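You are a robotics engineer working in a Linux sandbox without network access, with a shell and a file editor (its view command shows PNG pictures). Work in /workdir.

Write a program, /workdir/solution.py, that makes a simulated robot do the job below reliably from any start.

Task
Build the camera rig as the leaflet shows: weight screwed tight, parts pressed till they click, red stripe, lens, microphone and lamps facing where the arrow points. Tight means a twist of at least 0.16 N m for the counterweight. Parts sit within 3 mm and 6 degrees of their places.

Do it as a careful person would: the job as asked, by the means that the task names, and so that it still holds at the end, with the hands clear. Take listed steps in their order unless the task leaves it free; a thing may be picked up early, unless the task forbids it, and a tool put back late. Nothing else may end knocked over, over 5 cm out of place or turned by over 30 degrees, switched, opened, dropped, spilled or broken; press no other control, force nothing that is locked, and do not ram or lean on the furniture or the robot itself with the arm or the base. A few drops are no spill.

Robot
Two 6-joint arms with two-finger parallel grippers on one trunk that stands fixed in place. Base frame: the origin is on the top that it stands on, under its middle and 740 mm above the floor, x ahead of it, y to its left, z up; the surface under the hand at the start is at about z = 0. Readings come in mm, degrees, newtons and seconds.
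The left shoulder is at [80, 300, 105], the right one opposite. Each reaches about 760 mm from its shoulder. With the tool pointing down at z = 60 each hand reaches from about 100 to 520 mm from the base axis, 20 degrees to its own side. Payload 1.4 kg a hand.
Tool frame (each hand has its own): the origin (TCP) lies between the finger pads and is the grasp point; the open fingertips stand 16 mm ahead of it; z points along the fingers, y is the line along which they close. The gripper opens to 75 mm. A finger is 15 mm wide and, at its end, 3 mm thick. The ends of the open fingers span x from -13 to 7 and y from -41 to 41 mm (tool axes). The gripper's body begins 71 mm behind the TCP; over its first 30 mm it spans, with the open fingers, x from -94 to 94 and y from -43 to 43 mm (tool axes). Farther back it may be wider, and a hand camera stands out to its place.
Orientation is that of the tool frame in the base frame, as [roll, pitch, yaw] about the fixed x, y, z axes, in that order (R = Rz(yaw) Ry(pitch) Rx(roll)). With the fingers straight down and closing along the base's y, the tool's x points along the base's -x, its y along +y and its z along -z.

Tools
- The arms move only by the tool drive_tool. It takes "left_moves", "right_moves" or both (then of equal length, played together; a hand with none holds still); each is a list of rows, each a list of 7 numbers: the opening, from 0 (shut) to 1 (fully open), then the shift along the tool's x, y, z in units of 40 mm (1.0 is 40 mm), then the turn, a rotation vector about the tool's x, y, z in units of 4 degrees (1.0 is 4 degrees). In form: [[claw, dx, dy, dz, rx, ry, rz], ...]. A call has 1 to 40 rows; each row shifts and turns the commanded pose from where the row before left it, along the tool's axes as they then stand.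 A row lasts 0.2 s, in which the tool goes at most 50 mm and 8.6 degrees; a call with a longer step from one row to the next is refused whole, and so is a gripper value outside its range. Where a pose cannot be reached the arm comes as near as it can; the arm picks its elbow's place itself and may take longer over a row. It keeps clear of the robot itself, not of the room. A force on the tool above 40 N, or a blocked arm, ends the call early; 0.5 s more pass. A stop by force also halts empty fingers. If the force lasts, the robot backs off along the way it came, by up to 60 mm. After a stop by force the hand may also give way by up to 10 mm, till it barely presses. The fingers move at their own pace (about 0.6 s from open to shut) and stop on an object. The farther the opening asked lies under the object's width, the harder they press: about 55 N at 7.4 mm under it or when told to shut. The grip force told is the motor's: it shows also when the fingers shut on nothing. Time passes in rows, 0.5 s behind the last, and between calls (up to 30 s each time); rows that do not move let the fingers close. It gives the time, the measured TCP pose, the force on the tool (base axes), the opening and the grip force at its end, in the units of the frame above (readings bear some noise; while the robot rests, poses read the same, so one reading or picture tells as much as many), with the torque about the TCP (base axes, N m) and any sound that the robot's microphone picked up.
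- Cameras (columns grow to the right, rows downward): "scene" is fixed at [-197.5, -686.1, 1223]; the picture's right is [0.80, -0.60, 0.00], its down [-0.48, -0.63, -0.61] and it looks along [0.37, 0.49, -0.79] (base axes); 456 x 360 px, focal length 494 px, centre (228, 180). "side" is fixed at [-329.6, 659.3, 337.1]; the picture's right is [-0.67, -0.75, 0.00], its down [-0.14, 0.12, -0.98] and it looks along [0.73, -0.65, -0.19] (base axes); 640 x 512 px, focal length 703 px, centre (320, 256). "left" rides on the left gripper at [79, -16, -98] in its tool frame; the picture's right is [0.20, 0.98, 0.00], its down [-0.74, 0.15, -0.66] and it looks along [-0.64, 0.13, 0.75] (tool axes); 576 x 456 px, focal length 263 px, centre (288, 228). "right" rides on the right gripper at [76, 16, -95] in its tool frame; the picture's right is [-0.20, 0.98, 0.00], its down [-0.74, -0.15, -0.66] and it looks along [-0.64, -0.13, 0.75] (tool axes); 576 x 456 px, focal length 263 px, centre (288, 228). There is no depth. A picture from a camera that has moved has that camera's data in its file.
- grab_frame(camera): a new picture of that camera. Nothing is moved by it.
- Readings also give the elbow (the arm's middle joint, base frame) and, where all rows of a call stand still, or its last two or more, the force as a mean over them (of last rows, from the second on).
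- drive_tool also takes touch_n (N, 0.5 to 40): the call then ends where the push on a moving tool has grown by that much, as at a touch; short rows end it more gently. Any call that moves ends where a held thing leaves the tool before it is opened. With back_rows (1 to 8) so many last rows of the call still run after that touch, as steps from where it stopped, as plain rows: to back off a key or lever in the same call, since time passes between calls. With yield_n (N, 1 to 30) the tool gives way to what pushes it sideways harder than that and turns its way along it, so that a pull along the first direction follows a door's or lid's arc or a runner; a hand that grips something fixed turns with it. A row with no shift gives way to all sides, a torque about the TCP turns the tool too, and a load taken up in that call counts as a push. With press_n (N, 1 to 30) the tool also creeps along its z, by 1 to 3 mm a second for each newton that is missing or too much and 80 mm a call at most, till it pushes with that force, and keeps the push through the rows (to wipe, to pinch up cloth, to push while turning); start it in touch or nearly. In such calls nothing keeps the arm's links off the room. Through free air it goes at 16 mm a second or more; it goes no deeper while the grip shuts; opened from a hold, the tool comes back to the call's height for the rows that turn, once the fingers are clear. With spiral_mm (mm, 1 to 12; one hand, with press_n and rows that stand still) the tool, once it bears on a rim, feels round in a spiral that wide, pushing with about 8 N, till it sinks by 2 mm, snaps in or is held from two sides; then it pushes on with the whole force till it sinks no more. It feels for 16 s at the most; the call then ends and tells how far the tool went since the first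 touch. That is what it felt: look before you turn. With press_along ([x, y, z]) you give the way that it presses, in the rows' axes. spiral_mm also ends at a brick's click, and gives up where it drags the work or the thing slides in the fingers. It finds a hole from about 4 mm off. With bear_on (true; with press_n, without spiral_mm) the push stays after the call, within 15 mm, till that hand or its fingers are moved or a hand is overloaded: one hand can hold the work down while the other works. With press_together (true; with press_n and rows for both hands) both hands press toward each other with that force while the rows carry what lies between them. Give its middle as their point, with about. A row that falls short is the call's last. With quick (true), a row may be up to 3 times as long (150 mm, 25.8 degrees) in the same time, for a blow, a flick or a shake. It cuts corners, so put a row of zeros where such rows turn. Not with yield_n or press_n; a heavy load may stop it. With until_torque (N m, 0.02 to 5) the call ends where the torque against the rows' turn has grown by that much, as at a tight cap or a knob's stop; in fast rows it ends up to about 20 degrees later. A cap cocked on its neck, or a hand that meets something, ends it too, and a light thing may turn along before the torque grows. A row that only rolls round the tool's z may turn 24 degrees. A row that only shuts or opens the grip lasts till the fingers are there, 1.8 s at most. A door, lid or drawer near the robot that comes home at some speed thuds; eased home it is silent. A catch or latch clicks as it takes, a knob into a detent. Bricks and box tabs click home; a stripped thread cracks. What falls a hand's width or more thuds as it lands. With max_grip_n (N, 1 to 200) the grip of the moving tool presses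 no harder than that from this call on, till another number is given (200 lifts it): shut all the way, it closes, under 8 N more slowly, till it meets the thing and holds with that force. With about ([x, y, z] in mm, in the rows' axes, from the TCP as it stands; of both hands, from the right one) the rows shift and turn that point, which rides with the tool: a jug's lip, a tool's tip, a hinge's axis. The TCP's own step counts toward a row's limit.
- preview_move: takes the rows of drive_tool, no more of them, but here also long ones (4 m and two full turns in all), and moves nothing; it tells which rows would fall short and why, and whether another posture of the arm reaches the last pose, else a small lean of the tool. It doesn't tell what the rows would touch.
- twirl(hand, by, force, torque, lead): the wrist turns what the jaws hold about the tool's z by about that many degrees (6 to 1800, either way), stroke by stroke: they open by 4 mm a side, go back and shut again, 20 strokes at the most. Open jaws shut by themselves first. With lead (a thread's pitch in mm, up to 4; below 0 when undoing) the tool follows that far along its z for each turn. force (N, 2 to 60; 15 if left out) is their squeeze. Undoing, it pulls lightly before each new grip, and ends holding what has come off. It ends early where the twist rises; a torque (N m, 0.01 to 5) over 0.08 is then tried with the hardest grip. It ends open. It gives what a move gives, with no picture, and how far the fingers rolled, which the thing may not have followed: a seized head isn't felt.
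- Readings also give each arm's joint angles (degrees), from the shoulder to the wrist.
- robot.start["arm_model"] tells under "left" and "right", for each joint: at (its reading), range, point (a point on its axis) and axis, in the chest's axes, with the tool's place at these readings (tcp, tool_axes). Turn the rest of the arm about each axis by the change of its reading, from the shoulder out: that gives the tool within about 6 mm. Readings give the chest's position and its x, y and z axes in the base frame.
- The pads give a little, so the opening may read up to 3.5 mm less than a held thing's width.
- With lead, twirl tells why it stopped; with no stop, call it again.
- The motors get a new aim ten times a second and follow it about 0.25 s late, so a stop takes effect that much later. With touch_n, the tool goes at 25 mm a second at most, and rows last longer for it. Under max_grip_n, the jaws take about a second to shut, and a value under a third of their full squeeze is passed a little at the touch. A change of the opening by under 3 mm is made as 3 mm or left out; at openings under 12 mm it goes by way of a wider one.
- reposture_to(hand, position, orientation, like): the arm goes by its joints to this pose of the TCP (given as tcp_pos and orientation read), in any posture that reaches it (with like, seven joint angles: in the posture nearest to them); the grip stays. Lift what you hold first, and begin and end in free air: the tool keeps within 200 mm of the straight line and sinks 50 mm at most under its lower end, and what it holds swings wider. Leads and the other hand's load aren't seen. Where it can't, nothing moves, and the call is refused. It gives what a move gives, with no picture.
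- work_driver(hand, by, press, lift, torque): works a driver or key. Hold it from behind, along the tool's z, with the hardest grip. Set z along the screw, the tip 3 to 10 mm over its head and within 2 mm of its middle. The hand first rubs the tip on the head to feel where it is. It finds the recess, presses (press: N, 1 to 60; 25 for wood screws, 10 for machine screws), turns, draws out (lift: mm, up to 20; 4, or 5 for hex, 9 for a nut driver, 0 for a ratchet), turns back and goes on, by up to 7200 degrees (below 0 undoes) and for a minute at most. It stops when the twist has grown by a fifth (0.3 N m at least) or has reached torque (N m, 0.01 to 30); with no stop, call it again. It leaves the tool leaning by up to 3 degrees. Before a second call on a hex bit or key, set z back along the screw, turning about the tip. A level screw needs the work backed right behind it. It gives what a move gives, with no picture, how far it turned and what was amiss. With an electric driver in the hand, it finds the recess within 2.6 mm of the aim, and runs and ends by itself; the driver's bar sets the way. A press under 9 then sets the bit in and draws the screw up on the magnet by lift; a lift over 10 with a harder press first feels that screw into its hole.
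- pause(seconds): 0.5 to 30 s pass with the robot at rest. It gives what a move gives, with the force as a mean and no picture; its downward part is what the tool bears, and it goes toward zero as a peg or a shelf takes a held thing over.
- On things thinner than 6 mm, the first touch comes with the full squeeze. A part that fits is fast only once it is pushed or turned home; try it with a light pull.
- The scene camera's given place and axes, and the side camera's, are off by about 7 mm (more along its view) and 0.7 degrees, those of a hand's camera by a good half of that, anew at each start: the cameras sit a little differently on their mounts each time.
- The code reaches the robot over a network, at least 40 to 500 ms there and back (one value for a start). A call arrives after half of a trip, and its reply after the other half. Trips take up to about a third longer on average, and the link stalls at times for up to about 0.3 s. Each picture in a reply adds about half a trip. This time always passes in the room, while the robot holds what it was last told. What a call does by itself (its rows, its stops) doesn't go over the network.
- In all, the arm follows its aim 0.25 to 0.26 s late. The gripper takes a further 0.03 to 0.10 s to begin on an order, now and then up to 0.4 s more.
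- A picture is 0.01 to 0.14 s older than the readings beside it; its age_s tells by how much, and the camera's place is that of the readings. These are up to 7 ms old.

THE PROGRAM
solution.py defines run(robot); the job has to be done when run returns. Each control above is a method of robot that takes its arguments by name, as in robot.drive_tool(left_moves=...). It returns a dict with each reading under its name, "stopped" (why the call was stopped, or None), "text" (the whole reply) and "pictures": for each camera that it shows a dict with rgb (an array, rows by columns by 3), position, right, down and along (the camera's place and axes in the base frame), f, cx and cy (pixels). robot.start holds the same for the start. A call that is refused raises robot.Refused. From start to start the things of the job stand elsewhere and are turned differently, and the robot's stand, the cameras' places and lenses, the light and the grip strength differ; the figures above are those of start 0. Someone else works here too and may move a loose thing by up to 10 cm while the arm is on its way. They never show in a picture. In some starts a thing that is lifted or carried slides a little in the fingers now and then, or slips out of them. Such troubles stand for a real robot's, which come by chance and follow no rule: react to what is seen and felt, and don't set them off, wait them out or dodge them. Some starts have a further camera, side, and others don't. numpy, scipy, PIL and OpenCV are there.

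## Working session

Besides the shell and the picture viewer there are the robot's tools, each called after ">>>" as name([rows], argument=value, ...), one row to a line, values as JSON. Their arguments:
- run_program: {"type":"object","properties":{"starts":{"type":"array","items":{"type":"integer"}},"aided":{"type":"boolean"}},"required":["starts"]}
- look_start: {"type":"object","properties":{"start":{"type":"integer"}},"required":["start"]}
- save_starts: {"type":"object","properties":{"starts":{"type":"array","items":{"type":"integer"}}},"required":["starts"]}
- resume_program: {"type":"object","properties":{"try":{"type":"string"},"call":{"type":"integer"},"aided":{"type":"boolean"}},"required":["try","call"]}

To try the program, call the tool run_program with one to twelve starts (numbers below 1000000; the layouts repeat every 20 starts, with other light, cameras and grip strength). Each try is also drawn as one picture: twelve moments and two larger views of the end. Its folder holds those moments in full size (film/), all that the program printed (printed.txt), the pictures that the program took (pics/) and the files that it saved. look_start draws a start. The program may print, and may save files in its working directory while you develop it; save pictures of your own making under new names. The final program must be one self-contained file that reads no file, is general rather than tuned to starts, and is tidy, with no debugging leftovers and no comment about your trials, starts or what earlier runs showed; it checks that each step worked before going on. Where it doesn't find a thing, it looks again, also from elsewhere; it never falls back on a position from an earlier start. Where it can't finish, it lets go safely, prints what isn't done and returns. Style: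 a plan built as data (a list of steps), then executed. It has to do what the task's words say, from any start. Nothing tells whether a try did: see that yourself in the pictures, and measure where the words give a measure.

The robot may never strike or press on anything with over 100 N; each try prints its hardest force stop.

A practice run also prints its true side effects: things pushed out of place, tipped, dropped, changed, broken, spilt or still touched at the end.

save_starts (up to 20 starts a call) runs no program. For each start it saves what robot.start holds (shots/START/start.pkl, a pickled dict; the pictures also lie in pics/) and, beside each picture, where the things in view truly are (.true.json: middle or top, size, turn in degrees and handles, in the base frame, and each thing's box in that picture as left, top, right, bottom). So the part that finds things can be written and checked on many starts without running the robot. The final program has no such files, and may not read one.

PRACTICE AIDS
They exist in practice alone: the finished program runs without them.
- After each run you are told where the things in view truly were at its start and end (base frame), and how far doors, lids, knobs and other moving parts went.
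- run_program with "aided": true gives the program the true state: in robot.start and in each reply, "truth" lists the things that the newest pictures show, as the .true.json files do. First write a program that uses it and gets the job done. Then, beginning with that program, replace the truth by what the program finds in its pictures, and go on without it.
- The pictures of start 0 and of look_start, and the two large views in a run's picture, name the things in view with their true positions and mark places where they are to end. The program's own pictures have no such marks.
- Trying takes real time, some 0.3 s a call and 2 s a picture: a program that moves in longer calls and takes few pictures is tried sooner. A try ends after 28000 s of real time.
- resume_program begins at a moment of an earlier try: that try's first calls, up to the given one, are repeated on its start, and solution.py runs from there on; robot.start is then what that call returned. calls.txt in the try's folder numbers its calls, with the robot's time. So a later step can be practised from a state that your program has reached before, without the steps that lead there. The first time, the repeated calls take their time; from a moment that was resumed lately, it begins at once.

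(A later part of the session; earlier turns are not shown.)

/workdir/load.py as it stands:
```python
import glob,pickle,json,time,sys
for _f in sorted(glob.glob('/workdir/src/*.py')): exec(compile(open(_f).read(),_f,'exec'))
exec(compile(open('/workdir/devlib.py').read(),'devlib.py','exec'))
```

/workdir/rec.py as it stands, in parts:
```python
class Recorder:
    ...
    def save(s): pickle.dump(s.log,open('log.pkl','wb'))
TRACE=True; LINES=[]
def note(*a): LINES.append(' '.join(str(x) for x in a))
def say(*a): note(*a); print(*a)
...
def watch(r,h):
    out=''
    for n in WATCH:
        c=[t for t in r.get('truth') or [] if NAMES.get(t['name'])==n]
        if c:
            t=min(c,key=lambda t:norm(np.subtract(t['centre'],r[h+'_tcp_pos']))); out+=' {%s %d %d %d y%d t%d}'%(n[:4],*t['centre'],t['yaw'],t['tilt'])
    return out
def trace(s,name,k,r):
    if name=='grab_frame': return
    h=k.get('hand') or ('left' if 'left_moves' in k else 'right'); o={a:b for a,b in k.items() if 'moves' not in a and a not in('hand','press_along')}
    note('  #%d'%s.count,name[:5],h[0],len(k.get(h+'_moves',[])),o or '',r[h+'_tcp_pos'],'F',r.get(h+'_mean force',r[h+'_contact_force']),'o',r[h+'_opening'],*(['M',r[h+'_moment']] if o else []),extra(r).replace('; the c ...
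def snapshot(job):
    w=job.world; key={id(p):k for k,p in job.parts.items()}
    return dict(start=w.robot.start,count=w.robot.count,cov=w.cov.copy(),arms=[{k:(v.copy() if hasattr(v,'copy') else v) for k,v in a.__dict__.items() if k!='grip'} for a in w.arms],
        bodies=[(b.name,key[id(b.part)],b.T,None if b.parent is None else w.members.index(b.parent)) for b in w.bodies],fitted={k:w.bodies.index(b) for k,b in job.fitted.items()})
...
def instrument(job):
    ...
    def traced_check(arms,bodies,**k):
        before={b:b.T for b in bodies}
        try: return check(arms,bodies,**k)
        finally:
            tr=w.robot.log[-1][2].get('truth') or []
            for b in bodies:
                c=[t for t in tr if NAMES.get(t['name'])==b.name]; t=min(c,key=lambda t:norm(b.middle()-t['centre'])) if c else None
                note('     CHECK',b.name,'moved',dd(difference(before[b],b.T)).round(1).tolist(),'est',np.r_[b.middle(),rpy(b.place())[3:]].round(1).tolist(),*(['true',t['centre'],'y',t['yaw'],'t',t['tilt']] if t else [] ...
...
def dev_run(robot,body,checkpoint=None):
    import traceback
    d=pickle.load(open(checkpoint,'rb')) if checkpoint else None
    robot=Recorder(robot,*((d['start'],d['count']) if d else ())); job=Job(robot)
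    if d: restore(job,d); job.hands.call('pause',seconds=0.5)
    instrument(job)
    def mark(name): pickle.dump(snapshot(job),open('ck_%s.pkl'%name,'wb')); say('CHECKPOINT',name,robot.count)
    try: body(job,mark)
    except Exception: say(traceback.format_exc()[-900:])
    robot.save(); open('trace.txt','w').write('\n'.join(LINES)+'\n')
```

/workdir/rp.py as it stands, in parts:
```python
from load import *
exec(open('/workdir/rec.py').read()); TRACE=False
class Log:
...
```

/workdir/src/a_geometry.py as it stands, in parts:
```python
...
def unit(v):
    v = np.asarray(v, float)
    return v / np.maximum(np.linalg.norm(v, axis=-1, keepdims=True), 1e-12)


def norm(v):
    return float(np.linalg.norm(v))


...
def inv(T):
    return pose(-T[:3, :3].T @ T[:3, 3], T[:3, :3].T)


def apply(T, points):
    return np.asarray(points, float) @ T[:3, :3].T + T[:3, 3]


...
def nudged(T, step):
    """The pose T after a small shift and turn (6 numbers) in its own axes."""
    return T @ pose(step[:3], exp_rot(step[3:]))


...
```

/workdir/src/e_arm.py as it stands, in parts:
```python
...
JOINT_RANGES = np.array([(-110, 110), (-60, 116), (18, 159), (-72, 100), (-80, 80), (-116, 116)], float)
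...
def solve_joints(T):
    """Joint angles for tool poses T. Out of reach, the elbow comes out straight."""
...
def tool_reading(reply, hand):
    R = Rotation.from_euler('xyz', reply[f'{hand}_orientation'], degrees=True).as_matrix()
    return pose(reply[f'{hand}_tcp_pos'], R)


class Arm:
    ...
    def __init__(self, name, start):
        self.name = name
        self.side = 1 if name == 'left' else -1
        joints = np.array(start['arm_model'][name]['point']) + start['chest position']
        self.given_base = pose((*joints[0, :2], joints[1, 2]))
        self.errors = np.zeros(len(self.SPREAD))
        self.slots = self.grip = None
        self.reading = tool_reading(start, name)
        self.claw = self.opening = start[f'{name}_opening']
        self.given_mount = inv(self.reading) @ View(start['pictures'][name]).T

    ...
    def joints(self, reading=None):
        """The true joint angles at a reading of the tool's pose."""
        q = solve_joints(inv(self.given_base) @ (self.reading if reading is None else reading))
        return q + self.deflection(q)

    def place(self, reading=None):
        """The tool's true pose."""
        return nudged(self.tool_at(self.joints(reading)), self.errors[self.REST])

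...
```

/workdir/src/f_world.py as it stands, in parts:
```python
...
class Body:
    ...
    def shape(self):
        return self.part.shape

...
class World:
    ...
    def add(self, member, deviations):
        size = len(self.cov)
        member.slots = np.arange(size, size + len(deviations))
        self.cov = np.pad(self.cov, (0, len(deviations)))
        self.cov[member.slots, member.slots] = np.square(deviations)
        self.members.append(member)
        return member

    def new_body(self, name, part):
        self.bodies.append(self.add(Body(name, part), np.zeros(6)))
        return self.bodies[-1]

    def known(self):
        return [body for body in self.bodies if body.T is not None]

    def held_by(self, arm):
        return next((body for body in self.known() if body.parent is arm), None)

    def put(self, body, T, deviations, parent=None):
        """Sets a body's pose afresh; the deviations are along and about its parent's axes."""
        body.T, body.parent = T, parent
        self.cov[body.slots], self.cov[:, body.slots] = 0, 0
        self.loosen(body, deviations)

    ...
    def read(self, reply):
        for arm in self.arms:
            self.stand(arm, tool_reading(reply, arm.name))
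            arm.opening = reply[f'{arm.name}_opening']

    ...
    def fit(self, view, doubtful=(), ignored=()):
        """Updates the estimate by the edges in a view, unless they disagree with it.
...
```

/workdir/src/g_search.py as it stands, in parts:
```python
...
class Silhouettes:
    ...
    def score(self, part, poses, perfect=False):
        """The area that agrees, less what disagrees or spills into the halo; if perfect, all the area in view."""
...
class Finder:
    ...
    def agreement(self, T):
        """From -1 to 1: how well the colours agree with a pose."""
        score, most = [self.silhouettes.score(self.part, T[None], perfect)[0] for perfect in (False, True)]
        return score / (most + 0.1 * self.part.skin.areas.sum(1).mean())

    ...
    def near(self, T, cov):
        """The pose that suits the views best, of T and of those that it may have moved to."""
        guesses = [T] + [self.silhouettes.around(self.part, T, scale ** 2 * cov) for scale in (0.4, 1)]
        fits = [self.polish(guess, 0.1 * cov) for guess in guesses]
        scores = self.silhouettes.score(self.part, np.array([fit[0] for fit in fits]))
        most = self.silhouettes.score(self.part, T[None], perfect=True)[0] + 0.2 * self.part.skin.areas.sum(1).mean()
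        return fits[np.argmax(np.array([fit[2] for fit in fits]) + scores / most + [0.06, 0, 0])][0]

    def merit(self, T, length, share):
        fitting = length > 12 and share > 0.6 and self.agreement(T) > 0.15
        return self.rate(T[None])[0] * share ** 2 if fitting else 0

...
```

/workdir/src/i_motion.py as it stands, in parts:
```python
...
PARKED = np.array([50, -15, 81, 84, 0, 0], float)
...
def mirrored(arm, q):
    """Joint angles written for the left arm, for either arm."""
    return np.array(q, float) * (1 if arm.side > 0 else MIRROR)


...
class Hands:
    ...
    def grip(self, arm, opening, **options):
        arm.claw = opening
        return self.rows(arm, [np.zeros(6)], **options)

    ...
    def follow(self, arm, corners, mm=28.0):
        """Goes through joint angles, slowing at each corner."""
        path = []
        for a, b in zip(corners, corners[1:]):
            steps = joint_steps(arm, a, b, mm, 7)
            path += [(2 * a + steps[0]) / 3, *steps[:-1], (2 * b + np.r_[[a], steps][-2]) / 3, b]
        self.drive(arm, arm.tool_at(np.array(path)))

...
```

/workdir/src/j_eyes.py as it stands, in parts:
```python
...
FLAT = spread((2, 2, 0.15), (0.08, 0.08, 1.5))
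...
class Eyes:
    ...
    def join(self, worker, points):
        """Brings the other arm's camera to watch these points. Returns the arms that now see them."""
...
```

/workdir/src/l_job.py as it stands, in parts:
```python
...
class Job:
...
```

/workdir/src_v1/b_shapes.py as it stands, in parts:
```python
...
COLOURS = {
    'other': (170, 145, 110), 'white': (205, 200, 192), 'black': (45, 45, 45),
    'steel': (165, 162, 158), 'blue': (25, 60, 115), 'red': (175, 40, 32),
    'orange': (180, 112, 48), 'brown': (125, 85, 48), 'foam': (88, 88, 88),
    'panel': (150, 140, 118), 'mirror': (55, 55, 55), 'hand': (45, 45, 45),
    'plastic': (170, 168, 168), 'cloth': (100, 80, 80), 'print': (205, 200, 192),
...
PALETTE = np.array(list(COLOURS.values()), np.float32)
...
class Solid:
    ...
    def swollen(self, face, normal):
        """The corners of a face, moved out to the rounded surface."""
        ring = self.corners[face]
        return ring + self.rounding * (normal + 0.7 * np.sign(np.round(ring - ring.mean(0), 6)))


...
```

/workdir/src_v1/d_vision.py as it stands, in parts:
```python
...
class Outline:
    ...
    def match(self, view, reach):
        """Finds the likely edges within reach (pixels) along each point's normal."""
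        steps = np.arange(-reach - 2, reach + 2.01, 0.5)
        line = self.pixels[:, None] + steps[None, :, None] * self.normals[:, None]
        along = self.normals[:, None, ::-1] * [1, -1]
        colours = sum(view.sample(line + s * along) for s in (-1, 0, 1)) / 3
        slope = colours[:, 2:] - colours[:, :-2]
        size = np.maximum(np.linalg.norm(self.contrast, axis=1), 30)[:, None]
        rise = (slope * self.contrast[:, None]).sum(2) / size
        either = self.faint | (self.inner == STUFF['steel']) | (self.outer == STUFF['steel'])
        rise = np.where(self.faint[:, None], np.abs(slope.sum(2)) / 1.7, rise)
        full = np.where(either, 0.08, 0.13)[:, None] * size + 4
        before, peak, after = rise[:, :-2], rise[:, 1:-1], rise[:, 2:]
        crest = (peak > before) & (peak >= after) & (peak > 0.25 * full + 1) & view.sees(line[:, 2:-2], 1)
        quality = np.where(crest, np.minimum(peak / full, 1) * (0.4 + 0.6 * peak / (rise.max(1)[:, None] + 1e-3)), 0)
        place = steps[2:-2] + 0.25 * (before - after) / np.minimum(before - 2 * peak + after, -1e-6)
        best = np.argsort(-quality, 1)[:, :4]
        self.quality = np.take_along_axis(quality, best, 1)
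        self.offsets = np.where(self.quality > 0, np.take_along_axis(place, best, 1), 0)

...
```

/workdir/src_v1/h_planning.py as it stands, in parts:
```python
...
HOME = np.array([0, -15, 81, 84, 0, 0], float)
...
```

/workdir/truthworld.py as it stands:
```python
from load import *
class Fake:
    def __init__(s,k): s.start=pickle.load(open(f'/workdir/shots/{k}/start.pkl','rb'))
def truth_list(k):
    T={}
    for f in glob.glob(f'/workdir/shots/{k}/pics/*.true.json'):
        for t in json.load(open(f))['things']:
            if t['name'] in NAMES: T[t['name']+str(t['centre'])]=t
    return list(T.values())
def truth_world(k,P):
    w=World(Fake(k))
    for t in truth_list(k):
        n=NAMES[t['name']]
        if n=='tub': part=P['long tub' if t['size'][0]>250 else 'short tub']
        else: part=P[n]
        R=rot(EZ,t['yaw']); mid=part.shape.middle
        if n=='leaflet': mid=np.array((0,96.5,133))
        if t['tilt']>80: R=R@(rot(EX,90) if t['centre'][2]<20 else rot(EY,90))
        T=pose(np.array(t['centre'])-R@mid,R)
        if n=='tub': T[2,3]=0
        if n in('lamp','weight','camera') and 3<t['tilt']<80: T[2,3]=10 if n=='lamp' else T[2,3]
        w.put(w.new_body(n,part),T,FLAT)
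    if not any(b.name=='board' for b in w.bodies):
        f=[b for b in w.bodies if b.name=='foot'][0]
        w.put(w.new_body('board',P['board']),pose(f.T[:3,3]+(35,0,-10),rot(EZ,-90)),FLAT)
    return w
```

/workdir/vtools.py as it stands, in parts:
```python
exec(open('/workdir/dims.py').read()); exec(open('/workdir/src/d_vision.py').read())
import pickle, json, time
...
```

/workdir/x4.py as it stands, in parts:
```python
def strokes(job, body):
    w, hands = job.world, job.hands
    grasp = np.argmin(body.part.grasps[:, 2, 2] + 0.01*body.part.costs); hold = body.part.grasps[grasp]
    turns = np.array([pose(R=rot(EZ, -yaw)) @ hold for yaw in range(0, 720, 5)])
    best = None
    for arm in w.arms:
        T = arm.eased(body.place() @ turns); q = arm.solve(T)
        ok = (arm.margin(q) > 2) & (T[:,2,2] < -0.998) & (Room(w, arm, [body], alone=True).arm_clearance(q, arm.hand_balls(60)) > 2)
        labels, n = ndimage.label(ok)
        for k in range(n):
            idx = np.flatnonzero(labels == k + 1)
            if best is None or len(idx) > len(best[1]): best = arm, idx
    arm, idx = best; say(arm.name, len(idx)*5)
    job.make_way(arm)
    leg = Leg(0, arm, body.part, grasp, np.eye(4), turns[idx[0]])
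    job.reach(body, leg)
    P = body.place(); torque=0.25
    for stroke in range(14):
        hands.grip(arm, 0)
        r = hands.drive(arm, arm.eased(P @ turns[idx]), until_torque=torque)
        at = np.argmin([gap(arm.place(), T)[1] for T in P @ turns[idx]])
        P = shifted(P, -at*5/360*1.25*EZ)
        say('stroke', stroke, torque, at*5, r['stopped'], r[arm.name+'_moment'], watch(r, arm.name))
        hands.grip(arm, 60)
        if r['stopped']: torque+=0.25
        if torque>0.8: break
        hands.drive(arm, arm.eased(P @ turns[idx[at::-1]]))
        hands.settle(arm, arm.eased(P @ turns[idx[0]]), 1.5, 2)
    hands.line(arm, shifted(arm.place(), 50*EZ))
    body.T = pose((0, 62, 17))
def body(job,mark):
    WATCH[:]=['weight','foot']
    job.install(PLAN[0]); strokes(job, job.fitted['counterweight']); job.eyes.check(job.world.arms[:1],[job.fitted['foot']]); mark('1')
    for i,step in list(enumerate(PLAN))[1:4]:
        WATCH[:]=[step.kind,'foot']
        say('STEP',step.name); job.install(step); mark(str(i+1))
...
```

```bash
cd /workdir && cat > fake.py <<'E'
from truthworld import *
exec(open('/workdir/rec.py').read())
class FakeRobot:
    class Refused(Exception): pass
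    def __init__(s,start): s.start=start; s.T={h:tool_reading(start,h) for h in('left','right')}; s.o={'left':75.,'right':75.}; s.job=None; s.clock=0; s.least={}
    def reply(s,**k):
        r=dict(stopped=None,text='',**k)
        for h,T in s.T.items():
            r.update({h+'_tcp_pos':T[:3,3].round(2).tolist(),h+'_orientation':Rotation.from_matrix(T[:3,:3]).as_euler('xyz',degrees=True).tolist(),h+'_opening':s.o[h],h+'_contact_force':[0,0,0],h+'_moment':[0,0,0]})
        return r
    def pause(s,seconds): return s.reply()
    def drive_tool(s,**k):
        extra={}
        for a in s.job.world.arms:
            rows=k.get(a.name+'_moves',[]); assert len(rows)<=40
            for row in rows:
                assert norm(row[1:4])*40<=50 and norm(row[4:])*4<=8.6 and 0<=row[0]<=1,row
                T=nudged(s.T[a.name],np.r_[np.array(row[1:4])*40,np.radians(np.array(row[4:])*4)]); s.clock+=.2
                q=solve_joints(inv(a.given_base)@T)
                if np.minimum(q-JOINT_RANGES[:,0],JOINT_RANGES[:,1]-q).min()<-1:
                    r=s.reply(); r['text']='out of reach %s'%q.round(); say('   OUT OF REACH',a.name,q.round()); return r
                s.T[a.name]=T
            if rows:
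                claw=rows[-1][0]*75; held=s.job.world.held_by(a)
                if claw>0: s.o[a.name]=claw
                elif not held and len(rows)==1 and not any(rows[0]) and s.o[a.name]>3: s.o[a.name]=a.grip.width-.4 if a.grip else 47.5
                elif not held and 'until_torque' not in k and s.o[a.name]>0 and max(map(norm,rows))>.2: s.o[a.name]=0.
                if len(rows)==4 and not any(rows[3][1:]) and any(rows[0][1:]): extra['heard']='snap'
        s.clock+=.7
        r=s.reply(**extra)
        if 'until_torque' in k:
            s.n=getattr(s,'n',0)+1
            if s.n>6: r['stopped']='the torque grew by the amount asked'
        return r
    def grab_frame(s,camera):
        w=s.job.world; a=w.arms[camera=='right']; p=dict(s.start['pictures'][camera]); C=s.T[camera]@a.given_mount
        true=a.place(s.T[camera])@a.mount; img=np.zeros((456*2,576*2,3),np.uint8); img[:]=COLOURS['other']; polys=[]
        for b in w.known():
            T=inv(true)@b.place()
            for so in b.shape.solids:
                for pl,f in zip(so.planes,so.faces):
                    P=apply(T,so.swollen(f,pl[:3]))
                    if (T[:3,:3]@pl[:3])@P[0]>=0: continue
                    Q=[]
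                    for u,v in zip(P,np.roll(P,-1,0)):
                        if u[2]>10: Q.append(u)
                        if (u[2]>10)!=(v[2]>10): Q.append(u+(v-u)*(10-u[2])/(v[2]-u[2]))
                    if len(Q)>2: Q=np.array(Q); polys.append(({'board':1e5,'foot':1e4*(so is b.shape.solids[0])}.get(b.name,0)+norm(P.mean(0)),Q,PALETTE[so.stuff]))
        for d,Q,c in sorted(polys,key=lambda x:-x[0]):
            cv2.fillConvexPoly(img,(((Q[:,:2]/Q[:,2:]*p['f']+[p['cx'],p['cy']])*2-.5)*16).round().astype(np.int32),c.tolist(),cv2.LINE_8,4)
        p.update(rgb=cv2.resize(img,(576,456),interpolation=cv2.INTER_AREA),position=C[:3,3],right=C[:3,0],down=C[:3,1],along=C[:3,2])
        return dict(stopped=None,text='',pictures={camera:p})
def fake_job(k,P=None):
    f=FakeRobot(pickle.load(open(f'/workdir/shots/{k}/start.pkl','rb'))); job=Job(Recorder(f)); f.job=job; w=job.world
    for b in truth_world(k,job.parts).bodies: w.put(w.new_body(b.name,b.part),b.T,FLAT/3)
    w.cov[:72,:72]*=0.01
    job.fitted['foot']=[b for b in w.bodies if b.name=='foot'][0]; job.stand=next((b for b in w.bodies if b.name=='stand'),None)
    for a in w.arms: a.claw=0; job.hands.follow(a,[a.joints(),HOME,mirrored(a,PARKED)])
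    instrument(job); return job,f
E
cat > t23.py <<'E'
from fake import *
exec(open('x4.py').read())
job,f=fake_job(1); t=time.time()
try: body(job,lambda n:print(n,job.world.robot.count,round(f.clock),round(time.time()-t)))
finally: open('v/trace.txt','w').write('\n'.join(LINES))
E
python t23.py
```

```text
left 235
   OUT OF REACH left [-36.  45.  32. 103.   0. -97.]
   OUT OF REACH left [-36.  45.  32. 104.  -0. -98.]
   OUT OF REACH left [-36.  45.  31. 104.  -0. -99.]
   OUT OF REACH left [-46.  38.  55.  87.   0. 121.]
stroke 0 0.25 225 None [0, 0, 0] 
   OUT OF REACH left [-46.  38.  56.  86.   0. 121.]
stroke 1 0.25 225 None [0, 0, 0] 
   OUT OF REACH left [-46.  38.  56.  86.   0. 121.]
stroke 2 0.25 225 None [0, 0, 0] 
   OUT OF REACH left [-46.  38.  56.  86.   0. 121.]
stroke 3 0.25 225 None [0, 0, 0] 
   OUT OF REACH left [-46.  38.  56.  86.   0. 121.]
stroke 4 0.25 225 None [0, 0, 0] 
   OUT OF REACH left [-46.  38.  56.  85.   0. 121.]
stroke 5 0.25 225 None [0, 0, 0] 
stroke 6 0.25 195 the torque grew by the amount asked [0, 0, 0] 
stroke 7 0.5 195 the torque grew by the amount asked [0, 0, 0] 
stroke 8 0.75 195 the torque grew by the amount asked [0, 0, 0] 
   OUT OF REACH left [-47.  48.  29. 103.   0.  85.]
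1 82 249 13
STEP column
2 107 289 22
STEP cross rail
3 133 335 34
STEP camera
4 160 386 45
```

```bash
cd /workdir && sed -n 1,62p v/trace.txt | cut -c1-200
```

```text
  #1 drive l 18  [229.55, 502.4, 232.67] F [0, 0, 0] o 0.0  
  #2 drive r 18  [229.55, -502.2, 232.67] F [0, 0, 0] o 0.0  
  #3 drive r 21  [283.19, -144.66, 88.93] F [0, 0, 0] o 60.86161583662033  
  #4 look r foot:190/1.00 filt:33/0.98 filt:58/0.99 weig:99/0.97 rail:129/1.00 micr:66/1.00 lamp:77/0.96 lamp:197/0.99 stan:129/0.78 boar:90/1.00
  #4 look r foot:190/1.00 filt:33/0.98 filt:58/0.98 weig:100/0.97 rail:129/1.00 micr:66/1.00 lamp:77/0.96 lamp:197/0.99 stan:127/0.79 boar:90/1.00
     CHECK weight moved [0.0, 0.4, -0.0, -0.0, 0.0, 0.0] est [297.3, -137.1, 26.0, -0.0, 0.0, -106.0]
  #5 drive r 3  [290.45, -140.47, 55.83] F [0, 0, 0] o 60.86161583662033  
  #6 drive r 6  [295.05, -137.94, 36.45] F [0, 0, 0] o 60.86161583662033  
  #7 drive r 1  [295.05, -137.94, 36.45] F [0, 0, 0] o 47.6  
  #8 drive r 4  [295.06, -137.93, 61.45] F [0, 0, 0] o 47.6  
  #9 look r foot:162/1.00 filt:23/0.98 filt:41/1.00 rail:150/0.99 micr:61/1.00 lamp:134/0.97 lamp:134/0.99 stan:101/0.83 boar:34/0.99
  #9 look r foot:162/1.00 filt:23/0.99 filt:41/1.00 weig:76/1.00 rail:151/0.99 micr:61/1.00 lamp:133/0.98 lamp:133/0.99 stan:101/0.83 boar:34/0.99 | dweig [0.1, -0.1, 0.2, 0.1, 0.2, 0.0]
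     CHECK weight moved [0.1, -0.1, 0.2, 0.1, 0.2, 0.0] est [297.8, -137.1, 50.9, 0.1, 0.1, -106.0]
  #10 drive r 28  [377.5, 26.89, 93.22] F [0, 0, 0] o 47.6  
  #11 drive l 23  [355.79, 182.13, 146.01] F [0, 0, 0] o 0.0  
  #12 look r foot:159/0.94 colu:27/1.00 rail:171/0.97 came:31/0.99 micr:40/1.00 boar:95/1.00
  #13 look l foot:203/1.00 filt:22/1.00 filt:19/1.00 colu:117/0.75 rail:194/1.00 stan:29/0.99 boar:40/1.00
  #13 look r foot:159/0.97 weig:70/1.00 colu:27/1.00 rail:171/0.97 came:31/0.99 micr:40/0.99 boar:96/1.00 | dweig [0.1, -0.2, 0.1, -0.0, 0.0, 0.0]
  #13 look l foot:204/1.00 filt:22/1.00 filt:19/0.99 weig:24/1.00 colu:117/0.75 rail:194/1.00 stan:29/0.99 boar:40/1.00 | dweig [-0.0, 0.0, -0.3, -0.1, -0.3, -0.0]
     CHECK foot moved [-0.3, 0.0, 0.0, -0.0, -0.0, 0.1] est [318.1, 28.3, 28.0, -0.0, 0.0, -89.8]
     CHECK weight moved [0.1, -0.1, -0.2, -0.1, -0.2, 0.0] est [379.5, 27.9, 82.5, -0.2, -0.1, -89.9]
  #14 drive r 6  [378.09, 27.39, 72.56] F [0, 0, 0] o 47.6  
  #15 look r foot:139/0.98 colu:13/1.00 rail:289/0.99 came:18/0.99 micr:33/1.00 boar:36/1.00
  #16 look l foot:181/1.00 filt:22/1.00 colu:117/0.98 rail:192/1.00 stan:19/0.98 boar:37/1.00
  #16 look r foot:138/0.98 weig:74/1.00 colu:15/1.00 rail:289/0.99 came:18/0.99 micr:33/1.00 boar:36/1.00 | dweig [0.0, -0.1, 0.1, -0.0, -0.0, -0.0]
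  #16 look l foot:182/1.00 filt:22/1.00 weig:23/1.00 colu:118/0.97 rail:194/1.00 stan:19/0.98 boar:38/1.00 | dweig [-0.0, 0.0, -0.1, -0.0, -0.0, 0.0]
     CHECK weight moved [0.0, -0.1, -0.0, -0.0, -0.1, -0.0] est [380.4, 28.1, 61.5, -0.3, -0.1, -89.8]
  #17 drive r 1  [377.92, 27.84, 70.93] F [0, 0, 0] o 47.6  
     ENTER from [0.0, -0.0, 16.0, 0.0, -0.0, 0.0]
  #18 drive r 9 {'touch_n': 6} [377.92, 27.85, 59.92] F [0, 0, 0] o 47.6 M [0, 0, 0]  
  #19 drive r 6 {'touch_n': 6} [377.92, 27.86, 52.88] F [0, 0, 0] o 47.6 M [0, 0, 0]  
     ENTERED [0.0, -0.0, -2.0, 0.0, -0.0, 0.0]
  #20 drive r 1  [377.92, 27.86, 52.88] F [0, 0, 0] o 58.904336392879486  
  #21 drive r 3  [374.27, 24.11, 72.18] F [0, 0, 0] o 58.904336392879486  
  #22 drive r 3  [367.92, 17.57, 105.9] F [0, 0, 0] o 58.904336392879486  
left 235
  #23 drive r 36  [230.06, -501.85, 233.3] F [0, 0, 0] o 58.904336392879486  
  #24 drive l 40  [406.74, 79.27, 150.22] F [0, 0, 0] o 62.354837357997894  
  #25 drive l 5  [380.05, 27.87, 110.83] F [0, 0, 0] o 62.354837357997894  
  #26 look l foot:281/1.00 weig:88/1.00 colu:19/1.00 rail:282/1.00 boar:166/1.00
  #26 look l foot:282/0.90 weig:89/0.12 colu:19/1.00 rail:275/1.00 boar:167/1.00
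     CHECK weight moved [32.8, 24.1, 0.4, -0.2, 0.0, -14.0] est [404.5, -4.0, 50.2, -0.2, 0.1, -103.8]
   OUT OF REACH left [-36.  45.  32. 103.   0. -97.]
  #27 drive l 4  [397.79, 3.42, 110.57] F [0, 0, 0] o 62.354837357997894 out of reach [-36.  45.  32. 103.   0. -97.] 
  #28 look l foot:276/0.99 weig:93/0.97 colu:120/0.99 rail:224/0.94 boar:171/1.00
  #28 look l foot:276/1.00 weig:91/0.96 colu:120/0.99 rail:222/0.94 boar:171/1.00
     CHECK weight moved [-0.3, -0.2, 0.0, -0.2, 0.0, 0.8] est [404.4, -3.7, 50.2, -0.3, 0.1, -103.0]
   OUT OF REACH left [-36.  45.  32. 104.  -0. -98.]
  #29 drive l 1  [397.79, 3.42, 110.57] F [0, 0, 0] o 62.354837357997894 out of reach [-36.  45.  32. 104.  -0. -98.] 
  #30 look l foot:275/1.00 weig:91/0.98 colu:122/1.00 rail:223/0.95 boar:169/1.00
  #30 look l foot:275/1.00 weig:91/0.99 colu:122/1.00 rail:222/0.95 came:8/1.00 boar:171/1.00
     CHECK weight moved [0.0, -0.1, 0.2, -0.1, 0.0, 0.8] est [404.3, -3.7, 50.4, -0.4, 0.2, -102.1]
   OUT OF REACH left [-36.  45.  31. 104.  -0. -99.]
  #31 drive l 1  [397.79, 3.42, 110.57] F [0, 0, 0] o 62.354837357997894 out of reach [-36.  45.  31. 104.  -0. -99.] 
  #32 drive l 3  [403.48, -5.42, 76.72] F [0, 0, 0] o 62.354837357997894  
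  #33 drive l 6  [403.45, -5.16, 56.47] F [0, 0, 0] o 62.354837357997894  
  #34 drive l 1  [403.45, -5.16, 56.47] F [0, 0, 0] o 47.5  
  #35 drive l 40 {'until_torque': 0.25} [403.91, -3.49, 56.28] F [0, 0, 0] o 47.5 M [0, 0, 0]  
   OUT OF REACH left [-46.  38.  55.  87.   0. 121.]
  #36 drive l 7 {'until_torque': 0.25} [404.28, -3.8, 56.36] F [0, 0, 0] o 47.5 M [0, 0, 0] out of reach [-46.  38.  55.  87.   0. 121.] 
stroke 0 0.25 225 None [0, 0, 0] 
  #37 drive l 1  [404.28, -3.8, 56.36] F [0, 0, 0] o 60.0  
```

```bash
cd /workdir && cat > ed.py <<'E'
def sub(path, a, b, new):
    s=open(path).read(); i=s.index(a); j=s.index(b,i) if b else len(s)
    open(path,'w').write(s[:i]+new+s[j:])
def rep(path, old, new):
    s=open(path).read(); assert old in s,(path,old); open(path,'w').write(s.replace(old,new))
E
python - <<'E'
from ed import *
sub('src/g_search.py',"        scores = self.silhouettes.score(self.part, np.array([fit[0]","    def merit(",'''        merits = [(length * share + 5) / (length + 15) + 0.3 * self.agreement(found) for found, length, share in fits]
        return fits[np.argmax(np.add(merits, (0.06, 0, 0)))][0]

''')
rep('src/d_vision.py',"""        full = np.where(either, 0.08, 0.13)[:, None] * size + 4
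""","""        full = np.where(either, 0.08, 0.13)[:, None] * size + 4
        tint = self.contrast - self.contrast.mean(1, keepdims=True)
        tinted = np.linalg.norm(tint, axis=1) > 0.6 * np.maximum(size[:, 0], 70)
        rise[tinted], full[tinted] = (slope * unit(tint)[:, None]).sum(2)[tinted], 7
""")
rep('rec.py',"        before={b:b.T for b in bodies}\n","        before={b:b.T for b in bodies}; d=snapshot(job); d.pop('start'); CHECKS.append((d,[w.arms.index(a) for a in arms],[w.bodies.index(b) for b in bodies]))\n")
rep('rec.py',"TRACE=True; LINES=[]","TRACE=True; LINES=[]; CHECKS=[]")
rep('rec.py',"    robot.save();","    pickle.dump(CHECKS,open('checks.pkl','wb')); robot.save();")
E
python t23.py; bash build.sh x4.py
```

```text
left 235
stroke 0 0.25 230 None [0, 0, 0] 
stroke 1 0.25 230 None [0, 0, 0] 
stroke 2 0.25 230 None [0, 0, 0] 
stroke 3 0.25 195 the torque grew by the amount asked [0, 0, 0] 
stroke 4 0.5 195 the torque grew by the amount asked [0, 0, 0] 
stroke 5 0.75 195 the torque grew by the amount asked [0, 0, 0] 
1 59 184 11
STEP column
2 84 224 21
STEP cross rail
3 110 270 32
STEP camera
4 136 318 43
```

>>> resume_program(try="008_start1", call=40, aided=true)

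```text
start 1: the program ran to its end; ended at 563 s after 168 calls; force stops 0; side effects: none; picture: runs/013_start1/film.png
truly, at the start (base frame, mm): rig foot middle [318.0, 30.0, 28.0], turned -90.0 degrees; lamp filter middle [273.0, -260.0, 49.0], turned -90.0 degrees; lamp filter middle [323.0, -260.0, 49.0], turned -90.0 degrees; counterweight middle [297.0, -137.0, 26.0], turned -16.0 degrees; column middle [268.0, 170.0, 65.0], turned -90.0 degrees; cross rail middle [465.0, 30.0, 24.0], turned -90.0 degrees; camera middle [270.0, 262.0, 47.0], turned 16.0 degrees; microphone middle [455.0, 319.0, 33.0], turned 24.0 degrees; video lamp middle [391.0, -220.0, 58.0], turned 176.0 degrees; video lamp middle [438.0, -300.0, 58.0], turned -86.0 degrees; filter stand middle [298.0, -260.0, 18.0], turned -90.0 degrees; green napkin middle [434.0, -478.0, 20.0], its own corners [[363.0, -566.0, 6.0], [509.0, -558.0, 6.0], [512.0, -422.0, 7.0], [354.0, -428.0, 5.0]], 27% lying open; camera rig leaflet middle [627.0, 259.0, 133.0], turned -90.0 degrees; napkin tub middle [433.0, -545.0, 30.0], turned -90.0 degrees; prep board middle [353.0, 30.0, 5.0], turned -90.0 degrees; towel tub middle [433.0, 575.0, 30.0], turned -90.0 degrees
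truly, at the end (base frame, mm): rig foot middle [316.0, 29.0, 28.0], turned -98.0 degrees; lamp filter middle [273.0, -260.0, 49.0], turned -90.0 degrees; lamp filter middle [323.0, -260.0, 49.0], turned -90.0 degrees; counterweight middle [377.0, 20.0, 43.0], turned -10.0 degrees; column middle [301.0, 31.0, 82.0], turned -8.0 degrees; cross rail middle [301.0, 31.0, 141.0], turned -99.0 degrees; camera middle [282.0, 34.0, 180.0], turned -99.0 degrees; microphone middle [455.0, 319.0, 33.0], turned 24.0 degrees; video lamp middle [391.0, -220.0, 58.0], turned 176.0 degrees; video lamp middle [438.0, -300.0, 58.0], turned -86.0 degrees; prep board middle [353.0, 30.0, 5.0], turned -90.0 degrees; filter stand middle [298.0, -260.0, 18.0], turned -90.0 degrees; camera rig leaflet middle [627.0, 259.0, 133.0], turned -90.0 degrees; orange t-shirt middle [641.0, -125.0, 40.0], its own corners (two of the hem, then the upper outer ends) [[661.0, -75.0, 5.0], [657.0, -140.0, 6.0], [662.0, -210.0, 5.0], [600.0, -59.0, 5.0]], the middle of its top edge [649.0, -177.0, 52.0], 17% lying open; laundry tub middle [646.0, -125.0, 35.0], turned -90.0 degrees
left 240
stroke 0 0.25 45 stopped in row 12 (left hand): the torque grew by the amount asked; the commanded pose is now the measured one [-0.12, -0.13, -0.02]  {weig 380 30 49 y-48 t0} {foot 318 30 28 y-90 t0}
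stroke 1 0.5 235 None [-0.15, -0.07, 0.05]  {weig 380 30 48 y76 t0} {foot 318 30 28 y-90 t0}
stroke 2 0.5 235 None [0.2, 0.25, 0.07]  {weig 380 30 47 y-160 t0} {foot 318 30 28 y-90 t0}
stroke 3 0.5 235 None [-0.45, -0.35, 0.07]  {weig 380 30 46 y-36 t0} {foot 318 30 28 y-90 t0}
stroke 4 0.5 235 None [0.19, 0.31, 0.11]  {weig 380 30 45 y91 t0} {foot 318 30 28 y-90 t0}
stroke 5 0.5 235 None [0.15, 0.29, 0.08]  {weig 380 30 44 y-144 t0} {foot 318 30 28 y-90 t0}
stroke 6 0.5 220 stopped in row 7 (left hand): the torque grew by the amount asked; the commanded pose is now the measured one [-0.76, -0.65, -0.16]  {weig 380 30 43 y-4 t0} {foot 318 30 28 y-90 t0}
stroke 7 0.75 195 stopped in row 3 (left hand): the torque grew by the amount asked; the commanded pose is now the measured one [-0.32, -0.62, -0.14]  {weig 377 21 43 y-10 t0} {foot 316 29 28 y-98 t0}
CHECKPOINT 1 113
STEP column
CHECKPOINT 2 141
STEP cross rail
CHECKPOINT 3 176
STEP camera
CHECKPOINT 4 208
```

```bash
cd /workdir; cat > tr.sh <<'E'
# compact trace: tr.sh RUN FROM TO
awk -v a=$2 -v b=$3 '{ if (match($0,/#[0-9]+/)) n=substr($0,RSTART+1,RLENGTH-1)+0; if (n>=a && n<=b) print }' runs/$1/trace.txt | sed -e 's/ drive / /; s/{foot [^}]*}//; s/, /,/g; s/  */ /g; s/ (left hand)//; s/ (right hand)//' | cut -c1-${4:-230}
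E
bash tr.sh 013_start1 42 72 | grep -v "look"; echo; bash tr.sh 013_start1 97 141 | grep -v "look"
```

```text
 #42 r 21 [279.9,-145.2,90.7] F [0.3,-0.9,1.6] o 60.8 {weig 297 -137 26 y-16 t0} 
 CHECK weight moved [-0.4,0.5,-0.0,-0.0,-0.0,-0.0] est [297.6,-137.8,26.1,-0.0,-0.0,-102.8] true [297.0,-137.0,26.0] y -16.0 t 0
 #44 r 4 [290.8,-137.6,56.7] F [0.2,0.3,1.5] o 60.8 {weig 297 -137 26 y-16 t0} 
 #45 r 5 [294.9,-135.2,37.5] F [-0.9,-0.9,1.6] o 60.8 {weig 297 -137 26 y-16 t0} 
 #46 r 1 [294.5,-134.9,37.1] F [0.26,-0.23,2.9] o 47.1 {weig 297 -137 26 y-16 t0} 
 #47 r 4 [292.8,-136.9,58.6] F [0.9,1.2,-6.1] o 47.1 {weig 294 -139 47 y-16 t1} 
 CHECK weight moved [-0.2,0.3,-0.4,-0.0,-0.1,-0.0] est [295.2,-139.1,46.1,-0.6,-0.6,-102.6] true [294.0,-139.0,47.0] y -16.0 t 1
 #49 r 27 [379.3,31.3,100.7] F [5.0,5.2,-2.0] o 47.1 {weig 380 30 87 y-3 t0} 
 #50 l 30 [244.7,65.3,117.5] F [-0.3,-0.7,1.6] o 0.0 {weig 380 30 86 y-3 t0} 
 CHECK foot moved [-0.3,0.1,-0.0,0.0,0.0,-0.0] est [319.0,28.4,27.0,-0.0,0.0,-90.1] true [318.0,30.0,28.0] y -90.0 t 0
 CHECK weight moved [0.3,-0.3,0.1,-0.3,-0.2,-0.0] est [380.4,28.2,85.9,-0.2,-0.2,-89.9] true [380.0,30.0,86.0] y -3.0 t 0
 #53 r 7 [380.0,31.3,74.6] F [1.9,2.8,-2.6] o 47.1 {weig 380 30 60 y-4 t0} 
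 CHECK weight moved [0.1,-0.2,-0.1,-0.0,0.1,0.0] est [381.4,28.3,60.4,-0.5,-0.2,-89.9] true [380.0,30.0,60.0] y -3.0 t 0
 ENTER from [0.1,0.2,17.5,-0.5,-0.3,0.2]
 #56 r 10 {'touch_n': 6} [379.1,29.8,70.5] F [4.5,3.4,-3.5] o 47.1 M [-0.06,0.0,0.0] STOP 3: the force on the tool changed by as much as was asked; the commanded pose now lies on the row's line,as far along as the tool got {weig 3
 #57 r 6 {'press_n': 8,'spiral_mm': 4} [380.8,29.6,60.5] F [-1.12,0.67,5.7] o 47.1 M [-0.51,-0.22,0.0] the right tool went since the first touch: [0.3,0.1,-1.4] {weig 380 30 49 y-1 t0} 
 #58 r 4 {'touch_n': 6} [380.2,30.5,60.8] F [-2.7,-1.4,0.2] o 47.1 M [-0.14,-0.09,0.02] STOP 3: the force on the tool changed by as much as was asked; the commanded pose now lies on the row's line,as far along as the tool got {wei
 ENTERED [0.3,1.4,3.3,0.2,1.6,-0.4]
 #59 r 1 [379.7,31.0,61.1] F [0.06,0.4,0.03] o 63.1 {weig 380 30 49 y-1 t0} 
 #60 r 3 [377.6,24.9,76.6] F [0.4,1.4,-0.6] o 63.1 {weig 380 30 49 y-1 t0} 
 #61 r 4 [370.2,19.2,113.8] F [2.9,2.7,-1.6] o 63.1 {weig 380 30 49 y-1 t0} 
left 240
 #62 r 26 [229.8,-505.7,234.8] F [2.2,-1.6,2.2] o 63.1 {weig 380 30 49 y-1 t0} 
 #63 l 31 [381.5,37.5,103.8] F [-2.4,0.8,-1.1] o 61.9 {weig 380 30 49 y-1 t0} 
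 CHECK weight moved [-0.0,-0.0,-0.0,0.0,-0.0,0.0] est [381.1,28.4,48.9,0.0,0.1,-90.1] true [380.0,30.0,49.0] y -1.0 t 0
 #65 l 3 [383.2,36.4,69.7] F [-3.8,1.9,1.2] o 61.9 {weig 380 30 49 y-1 t0} 
 #66 l 6 [381.5,37.2,50.1] F [-0.6,1.0,0.2] o 61.9 {weig 380 30 49 y-1 t0} 
 #67 l 1 [381.7,37.5,49.7] F [3.16,-1.91,2.35] o 47.1 {weig 380 30 49 y-1 t0} 
 #68 l 40 {'until_torque': 0.25} [382.3,37.8,52.4] F [2.3,-0.2,0.6] o 47.1 M [-0.12,-0.13,-0.02] STOP 12: the torque grew by the amount asked {weig 380 30 49 y-48 t0} 
stroke 0 0.25 45 stopped in row 12: the torque grew by the amount asked; the commanded pose is now the measured one [-0.12,-0.13,-0.02] {weig 380 30 49 y-48 t0} 
 #69 l 1 [382.3,37.8,52.4] F [0.39,-0.24,0.29] o 60.0 {weig 380 30 49 y-48 t0} 
 #70 l 10 [380.9,38.1,48.1] F [3.8,-2.6,-0.3] o 60.0 {weig 380 30 49 y-48 t0} 
 #71 l 1 [381.6,37.9,48.4] F [-3.23,2.44,-0.22] o 47.1 {weig 380 30 49 y-48 t0} 
 #72 l 40 {'until_torque': 0.5} [386.2,38.8,50.5] F [6.1,-5.6,0.2] o 47.1 M [0.33,0.42,0.07] {weig 380 30 48 y115 t0} 

 #97 l 40 {'until_torque': 0.5} [386.1,39.5,48.0] F [-6.5,7.5,-1.6] o 47.1 M [-0.38,-0.42,0.08] {weig 380 30 44 y-104 t0} 
 #98 l 8 {'until_torque': 0.5} [385.8,39.0,45.8] F [6.0,-5.1,-0.3] o 47.1 M [0.15,0.29,0.08] {weig 380 30 44 y-144 t0} 
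stroke 5 0.5 235 None [0.15,0.29,0.08] {weig 380 30 44 y-144 t0} 
 #99 l 1 [386.0,39.5,46.0] F [4.21,-4.09,0.31] o 60.0 {weig 380 30 44 y-144 t0} 
 #100 l 40 [381.2,38.5,48.4] F [5.3,-3.7,0.5] o 60.0 {weig 380 30 44 y-144 t0} 
 #101 l 8 [381.6,38.0,45.3] F [2.8,-1.9,0.6] o 60.0 {weig 380 30 44 y-144 t0} 
 #102 l 1 [381.8,37.9,45.7] F [-0.93,0.9,-0.13] o 47.1 {weig 380 30 44 y-144 t0} 
 #103 l 40 {'until_torque': 0.5} [385.9,38.7,47.4] F [0.0,1.1,0.9] o 47.1 M [0.25,0.61,0.17] {weig 380 30 43 y21 t0} 
 #104 l 8 {'until_torque': 0.5} [385.6,38.9,45.4] F [-6.3,5.3,0.2] o 47.1 M [-0.76,-0.65,-0.16] STOP 7: the torque grew by the amount asked {weig 380 30 43 y-4 t0} 
stroke 6 0.5 220 stopped in row 7: the torque grew by the amount asked; the commanded pose is now the measured one [-0.76,-0.65,-0.16] {weig 380 30 43 y-4 t0} 
 #105 l 1 [385.6,39.1,45.2] F [0.36,-0.17,0.18] o 60.0 {weig 380 30 43 y-4 t0} 
 #106 l 40 [381.3,37.6,45.7] F [1.2,-1.0,-1.2] o 60.0 {weig 380 30 43 y-4 t0} 
 #107 l 5 [380.9,37.8,44.5] F [-3.3,2.4,-1.6] o 60.0 {weig 380 30 43 y-4 t0} 
 #108 l 1 [381.1,37.7,44.8] F [-0.03,0.4,0.41] o 47.5 {weig 380 30 43 y-4 t0} 
 #109 l 40 {'until_torque': 0.75} [386.5,40.2,45.8] F [0.6,2.5,0.2] o 47.1 M [0.12,0.28,0.6] {weig 377 21 43 y-12 t0} 
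 #110 l 8 {'until_torque': 0.75} [388.6,41.5,44.8] F [-8.1,8.5,-0.4] o 47.1 M [-0.32,-0.62,-0.14] STOP 3: the torque grew by the amount asked {weig 377 21 43 y-10 t0} 
stroke 7 0.75 195 stopped in row 3: the torque grew by the amount asked; the commanded pose is now the measured one [-0.32,-0.62,-0.14] {weig 377 21 43 y-10 t0} 
 #111 l 1 [388.9,41.5,46.6] F [-4.26,4.2,-1.9] o 60.0 {weig 377 21 43 y-10 t0} 
 #112 l 5 [388.2,42.8,96.0] F [-0.5,0.8,-1.5] o 60.0 {weig 377 21 43 y-10 t0} 
 CHECK foot moved [0.9,-2.4,0.1,-0.0,0.1,-7.6] est [316.7,27.6,27.1,-0.0,0.1,-97.8] true [316.0,29.0,28.0] y -98.0 t 0
CHECKPOINT 1 113
STEP column
 #114 l 32 [269.8,199.0,130.1] F [0.2,0.6,2.3] o 48.3 {colu 268 170 65 y-90 t0} 
 CHECK column moved [-0.2,0.1,-0.0,0.0,0.0,0.1] est [268.7,169.1,65.0,0.0,0.0,-178.8] true [268.0,170.0,65.0] y -90.0 t 0
 #116 l 3 [271.1,183.7,99.9] F [0.8,0.2,1.8] o 48.3 {colu 268 170 65 y-90 t0} 
 #117 l 1 [268.9,183.5,99.1] F [-0.1,1.7,-0.1] o 48.3 {colu 268 170 65 y-90 t0} 
 #118 l 5 [269.0,176.4,82.7] F [-3.7,1.4,-1.3] o 48.3 {colu 268 170 65 y-90 t0} 
 #119 l 1 [268.8,175.0,82.5] F [-1.5,2.5,0.4] o 48.3 {colu 268 170 65 y-90 t0} 
 #120 l 1 [269.7,174.9,82.7] F [-0.67,0.32,0.07] o 25.5 {colu 268 170 65 y-90 t0} 
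 #121 l 4 [269.4,174.5,106.1] F [-1.3,1.0,-2.1] o 25.5 {colu 267 170 88 y-90 t0} 
 CHECK column moved [-1.0,-0.4,-0.2,-0.2,0.6,0.5] est [267.8,168.5,88.3,-0.5,0.7,-178.3] true [267.0,170.0,88.0] y -90.0 t 0
 #123 l 15 [309.7,45.0,141.4] F [-1.1,2.4,-2.7] o 25.5 {colu 302 33 126 y-9 t1} 
 #124 r 21 [295.4,-85.1,139.4] F [2.1,-0.8,0.7] o 0.0 {colu 302 33 126 y-9 t1} 
 CHECK foot moved [0.2,0.1,-0.0,0.0,-0.2,0.0] est [316.7,27.8,26.9,-0.0,-0.2,-97.8] true [316.0,29.0,28.0] y -98.0 t 0
 CHECK column moved [-0.1,-0.4,0.1,0.2,-0.0,-0.2] est [302.7,32.0,125.8,-0.2,0.1,-98.5] true [302.0,33.0,126.0] y -9.0 t 1
 #127 l 6 [309.7,43.3,119.5] F [1.7,-0.9,0.4] o 25.5 {colu 302 31 104 y-9 t1} 
 CHECK column moved [-0.0,-0.1,-0.1,-0.1,-0.0,-0.2] est [303.0,30.3,103.6,-0.3,-0.1,-98.1] true [302.0,31.0,104.0] y -9.0 t 1
 #130 l 1 [308.7,43.8,117.1] F [2.7,-1.8,-0.2] o 25.5 {colu 301 32 101 y-8 t0} 
 #131 l 1 [308.3,42.9,117.5] F [-2.0,3.6,-4.3] o 25.5 {colu 301 30 102 y-8 t0} 
 ENTER from [-0.3,0.0,19.5,0.0,0.1,0.1]
 #132 l 8 {'touch_n': 6} [307.5,43.8,114.7] F [1.2,-1.4,0.1] o 25.5 M [0.07,0.04,0.01] STOP 4: the force on the tool changed by as much as was asked; the commanded pose now lies on the row's line,as far along as the tool got {colu
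 #133 l 6 {'press_n': 8,'spiral_mm': 4} [308.3,45.9,97.0] F [-0.99,0.35,7.86] o 25.5 M [0.42,0.38,0.07] the left tool went since the first touch: [-0.7,1.2,-1.0] | heard: snap | STOP 6: it sank and bears again,or is held from two 
 #134 l 2 {'touch_n': 6} [308.4,46.1,97.2] F [3.6,-6.5,2.4] o 25.5 M [0.68,0.32,0.26] STOP 2: the force on the tool changed by as much as was asked; the commanded pose now lies on the row's line,as far along as the tool got {colu 
 ENTERED [-1.4,2.8,0.2,2.3,-1.4,0.1]
 #135 l 2 [309.0,45.3,96.7] F [0.65,-1.43,-0.42] o 25.5 {colu 301 31 82 y-8 t1} 
 #136 l 1 [309.0,45.3,96.7] F [0.47,-1.43,-0.86] o 25.5 {colu 301 31 82 y-8 t1} 
 #137 l 1 [309.4,45.8,96.7] F [0.9,-1.94,-0.33] o 49.8 {colu 301 31 82 y-8 t0} 
 #138 l 3 [297.6,48.8,112.6] F [0.5,0.5,-1.4] o 49.8 {colu 301 31 82 y-8 t0} 
 #139 l 3 [281.3,50.5,143.8] F [0.0,1.9,-3.3] o 49.8 {colu 301 31 82 y-8 t0} 
 CHECK foot moved [-0.0,0.1,0.0,-0.0,-0.0,0.0] est [316.7,27.9,26.9,0.0,-0.2,-97.8] true [316.0,29.0,28.0] y -98.0 t 0
CHECKPOINT 2 141
STEP cross rail
```

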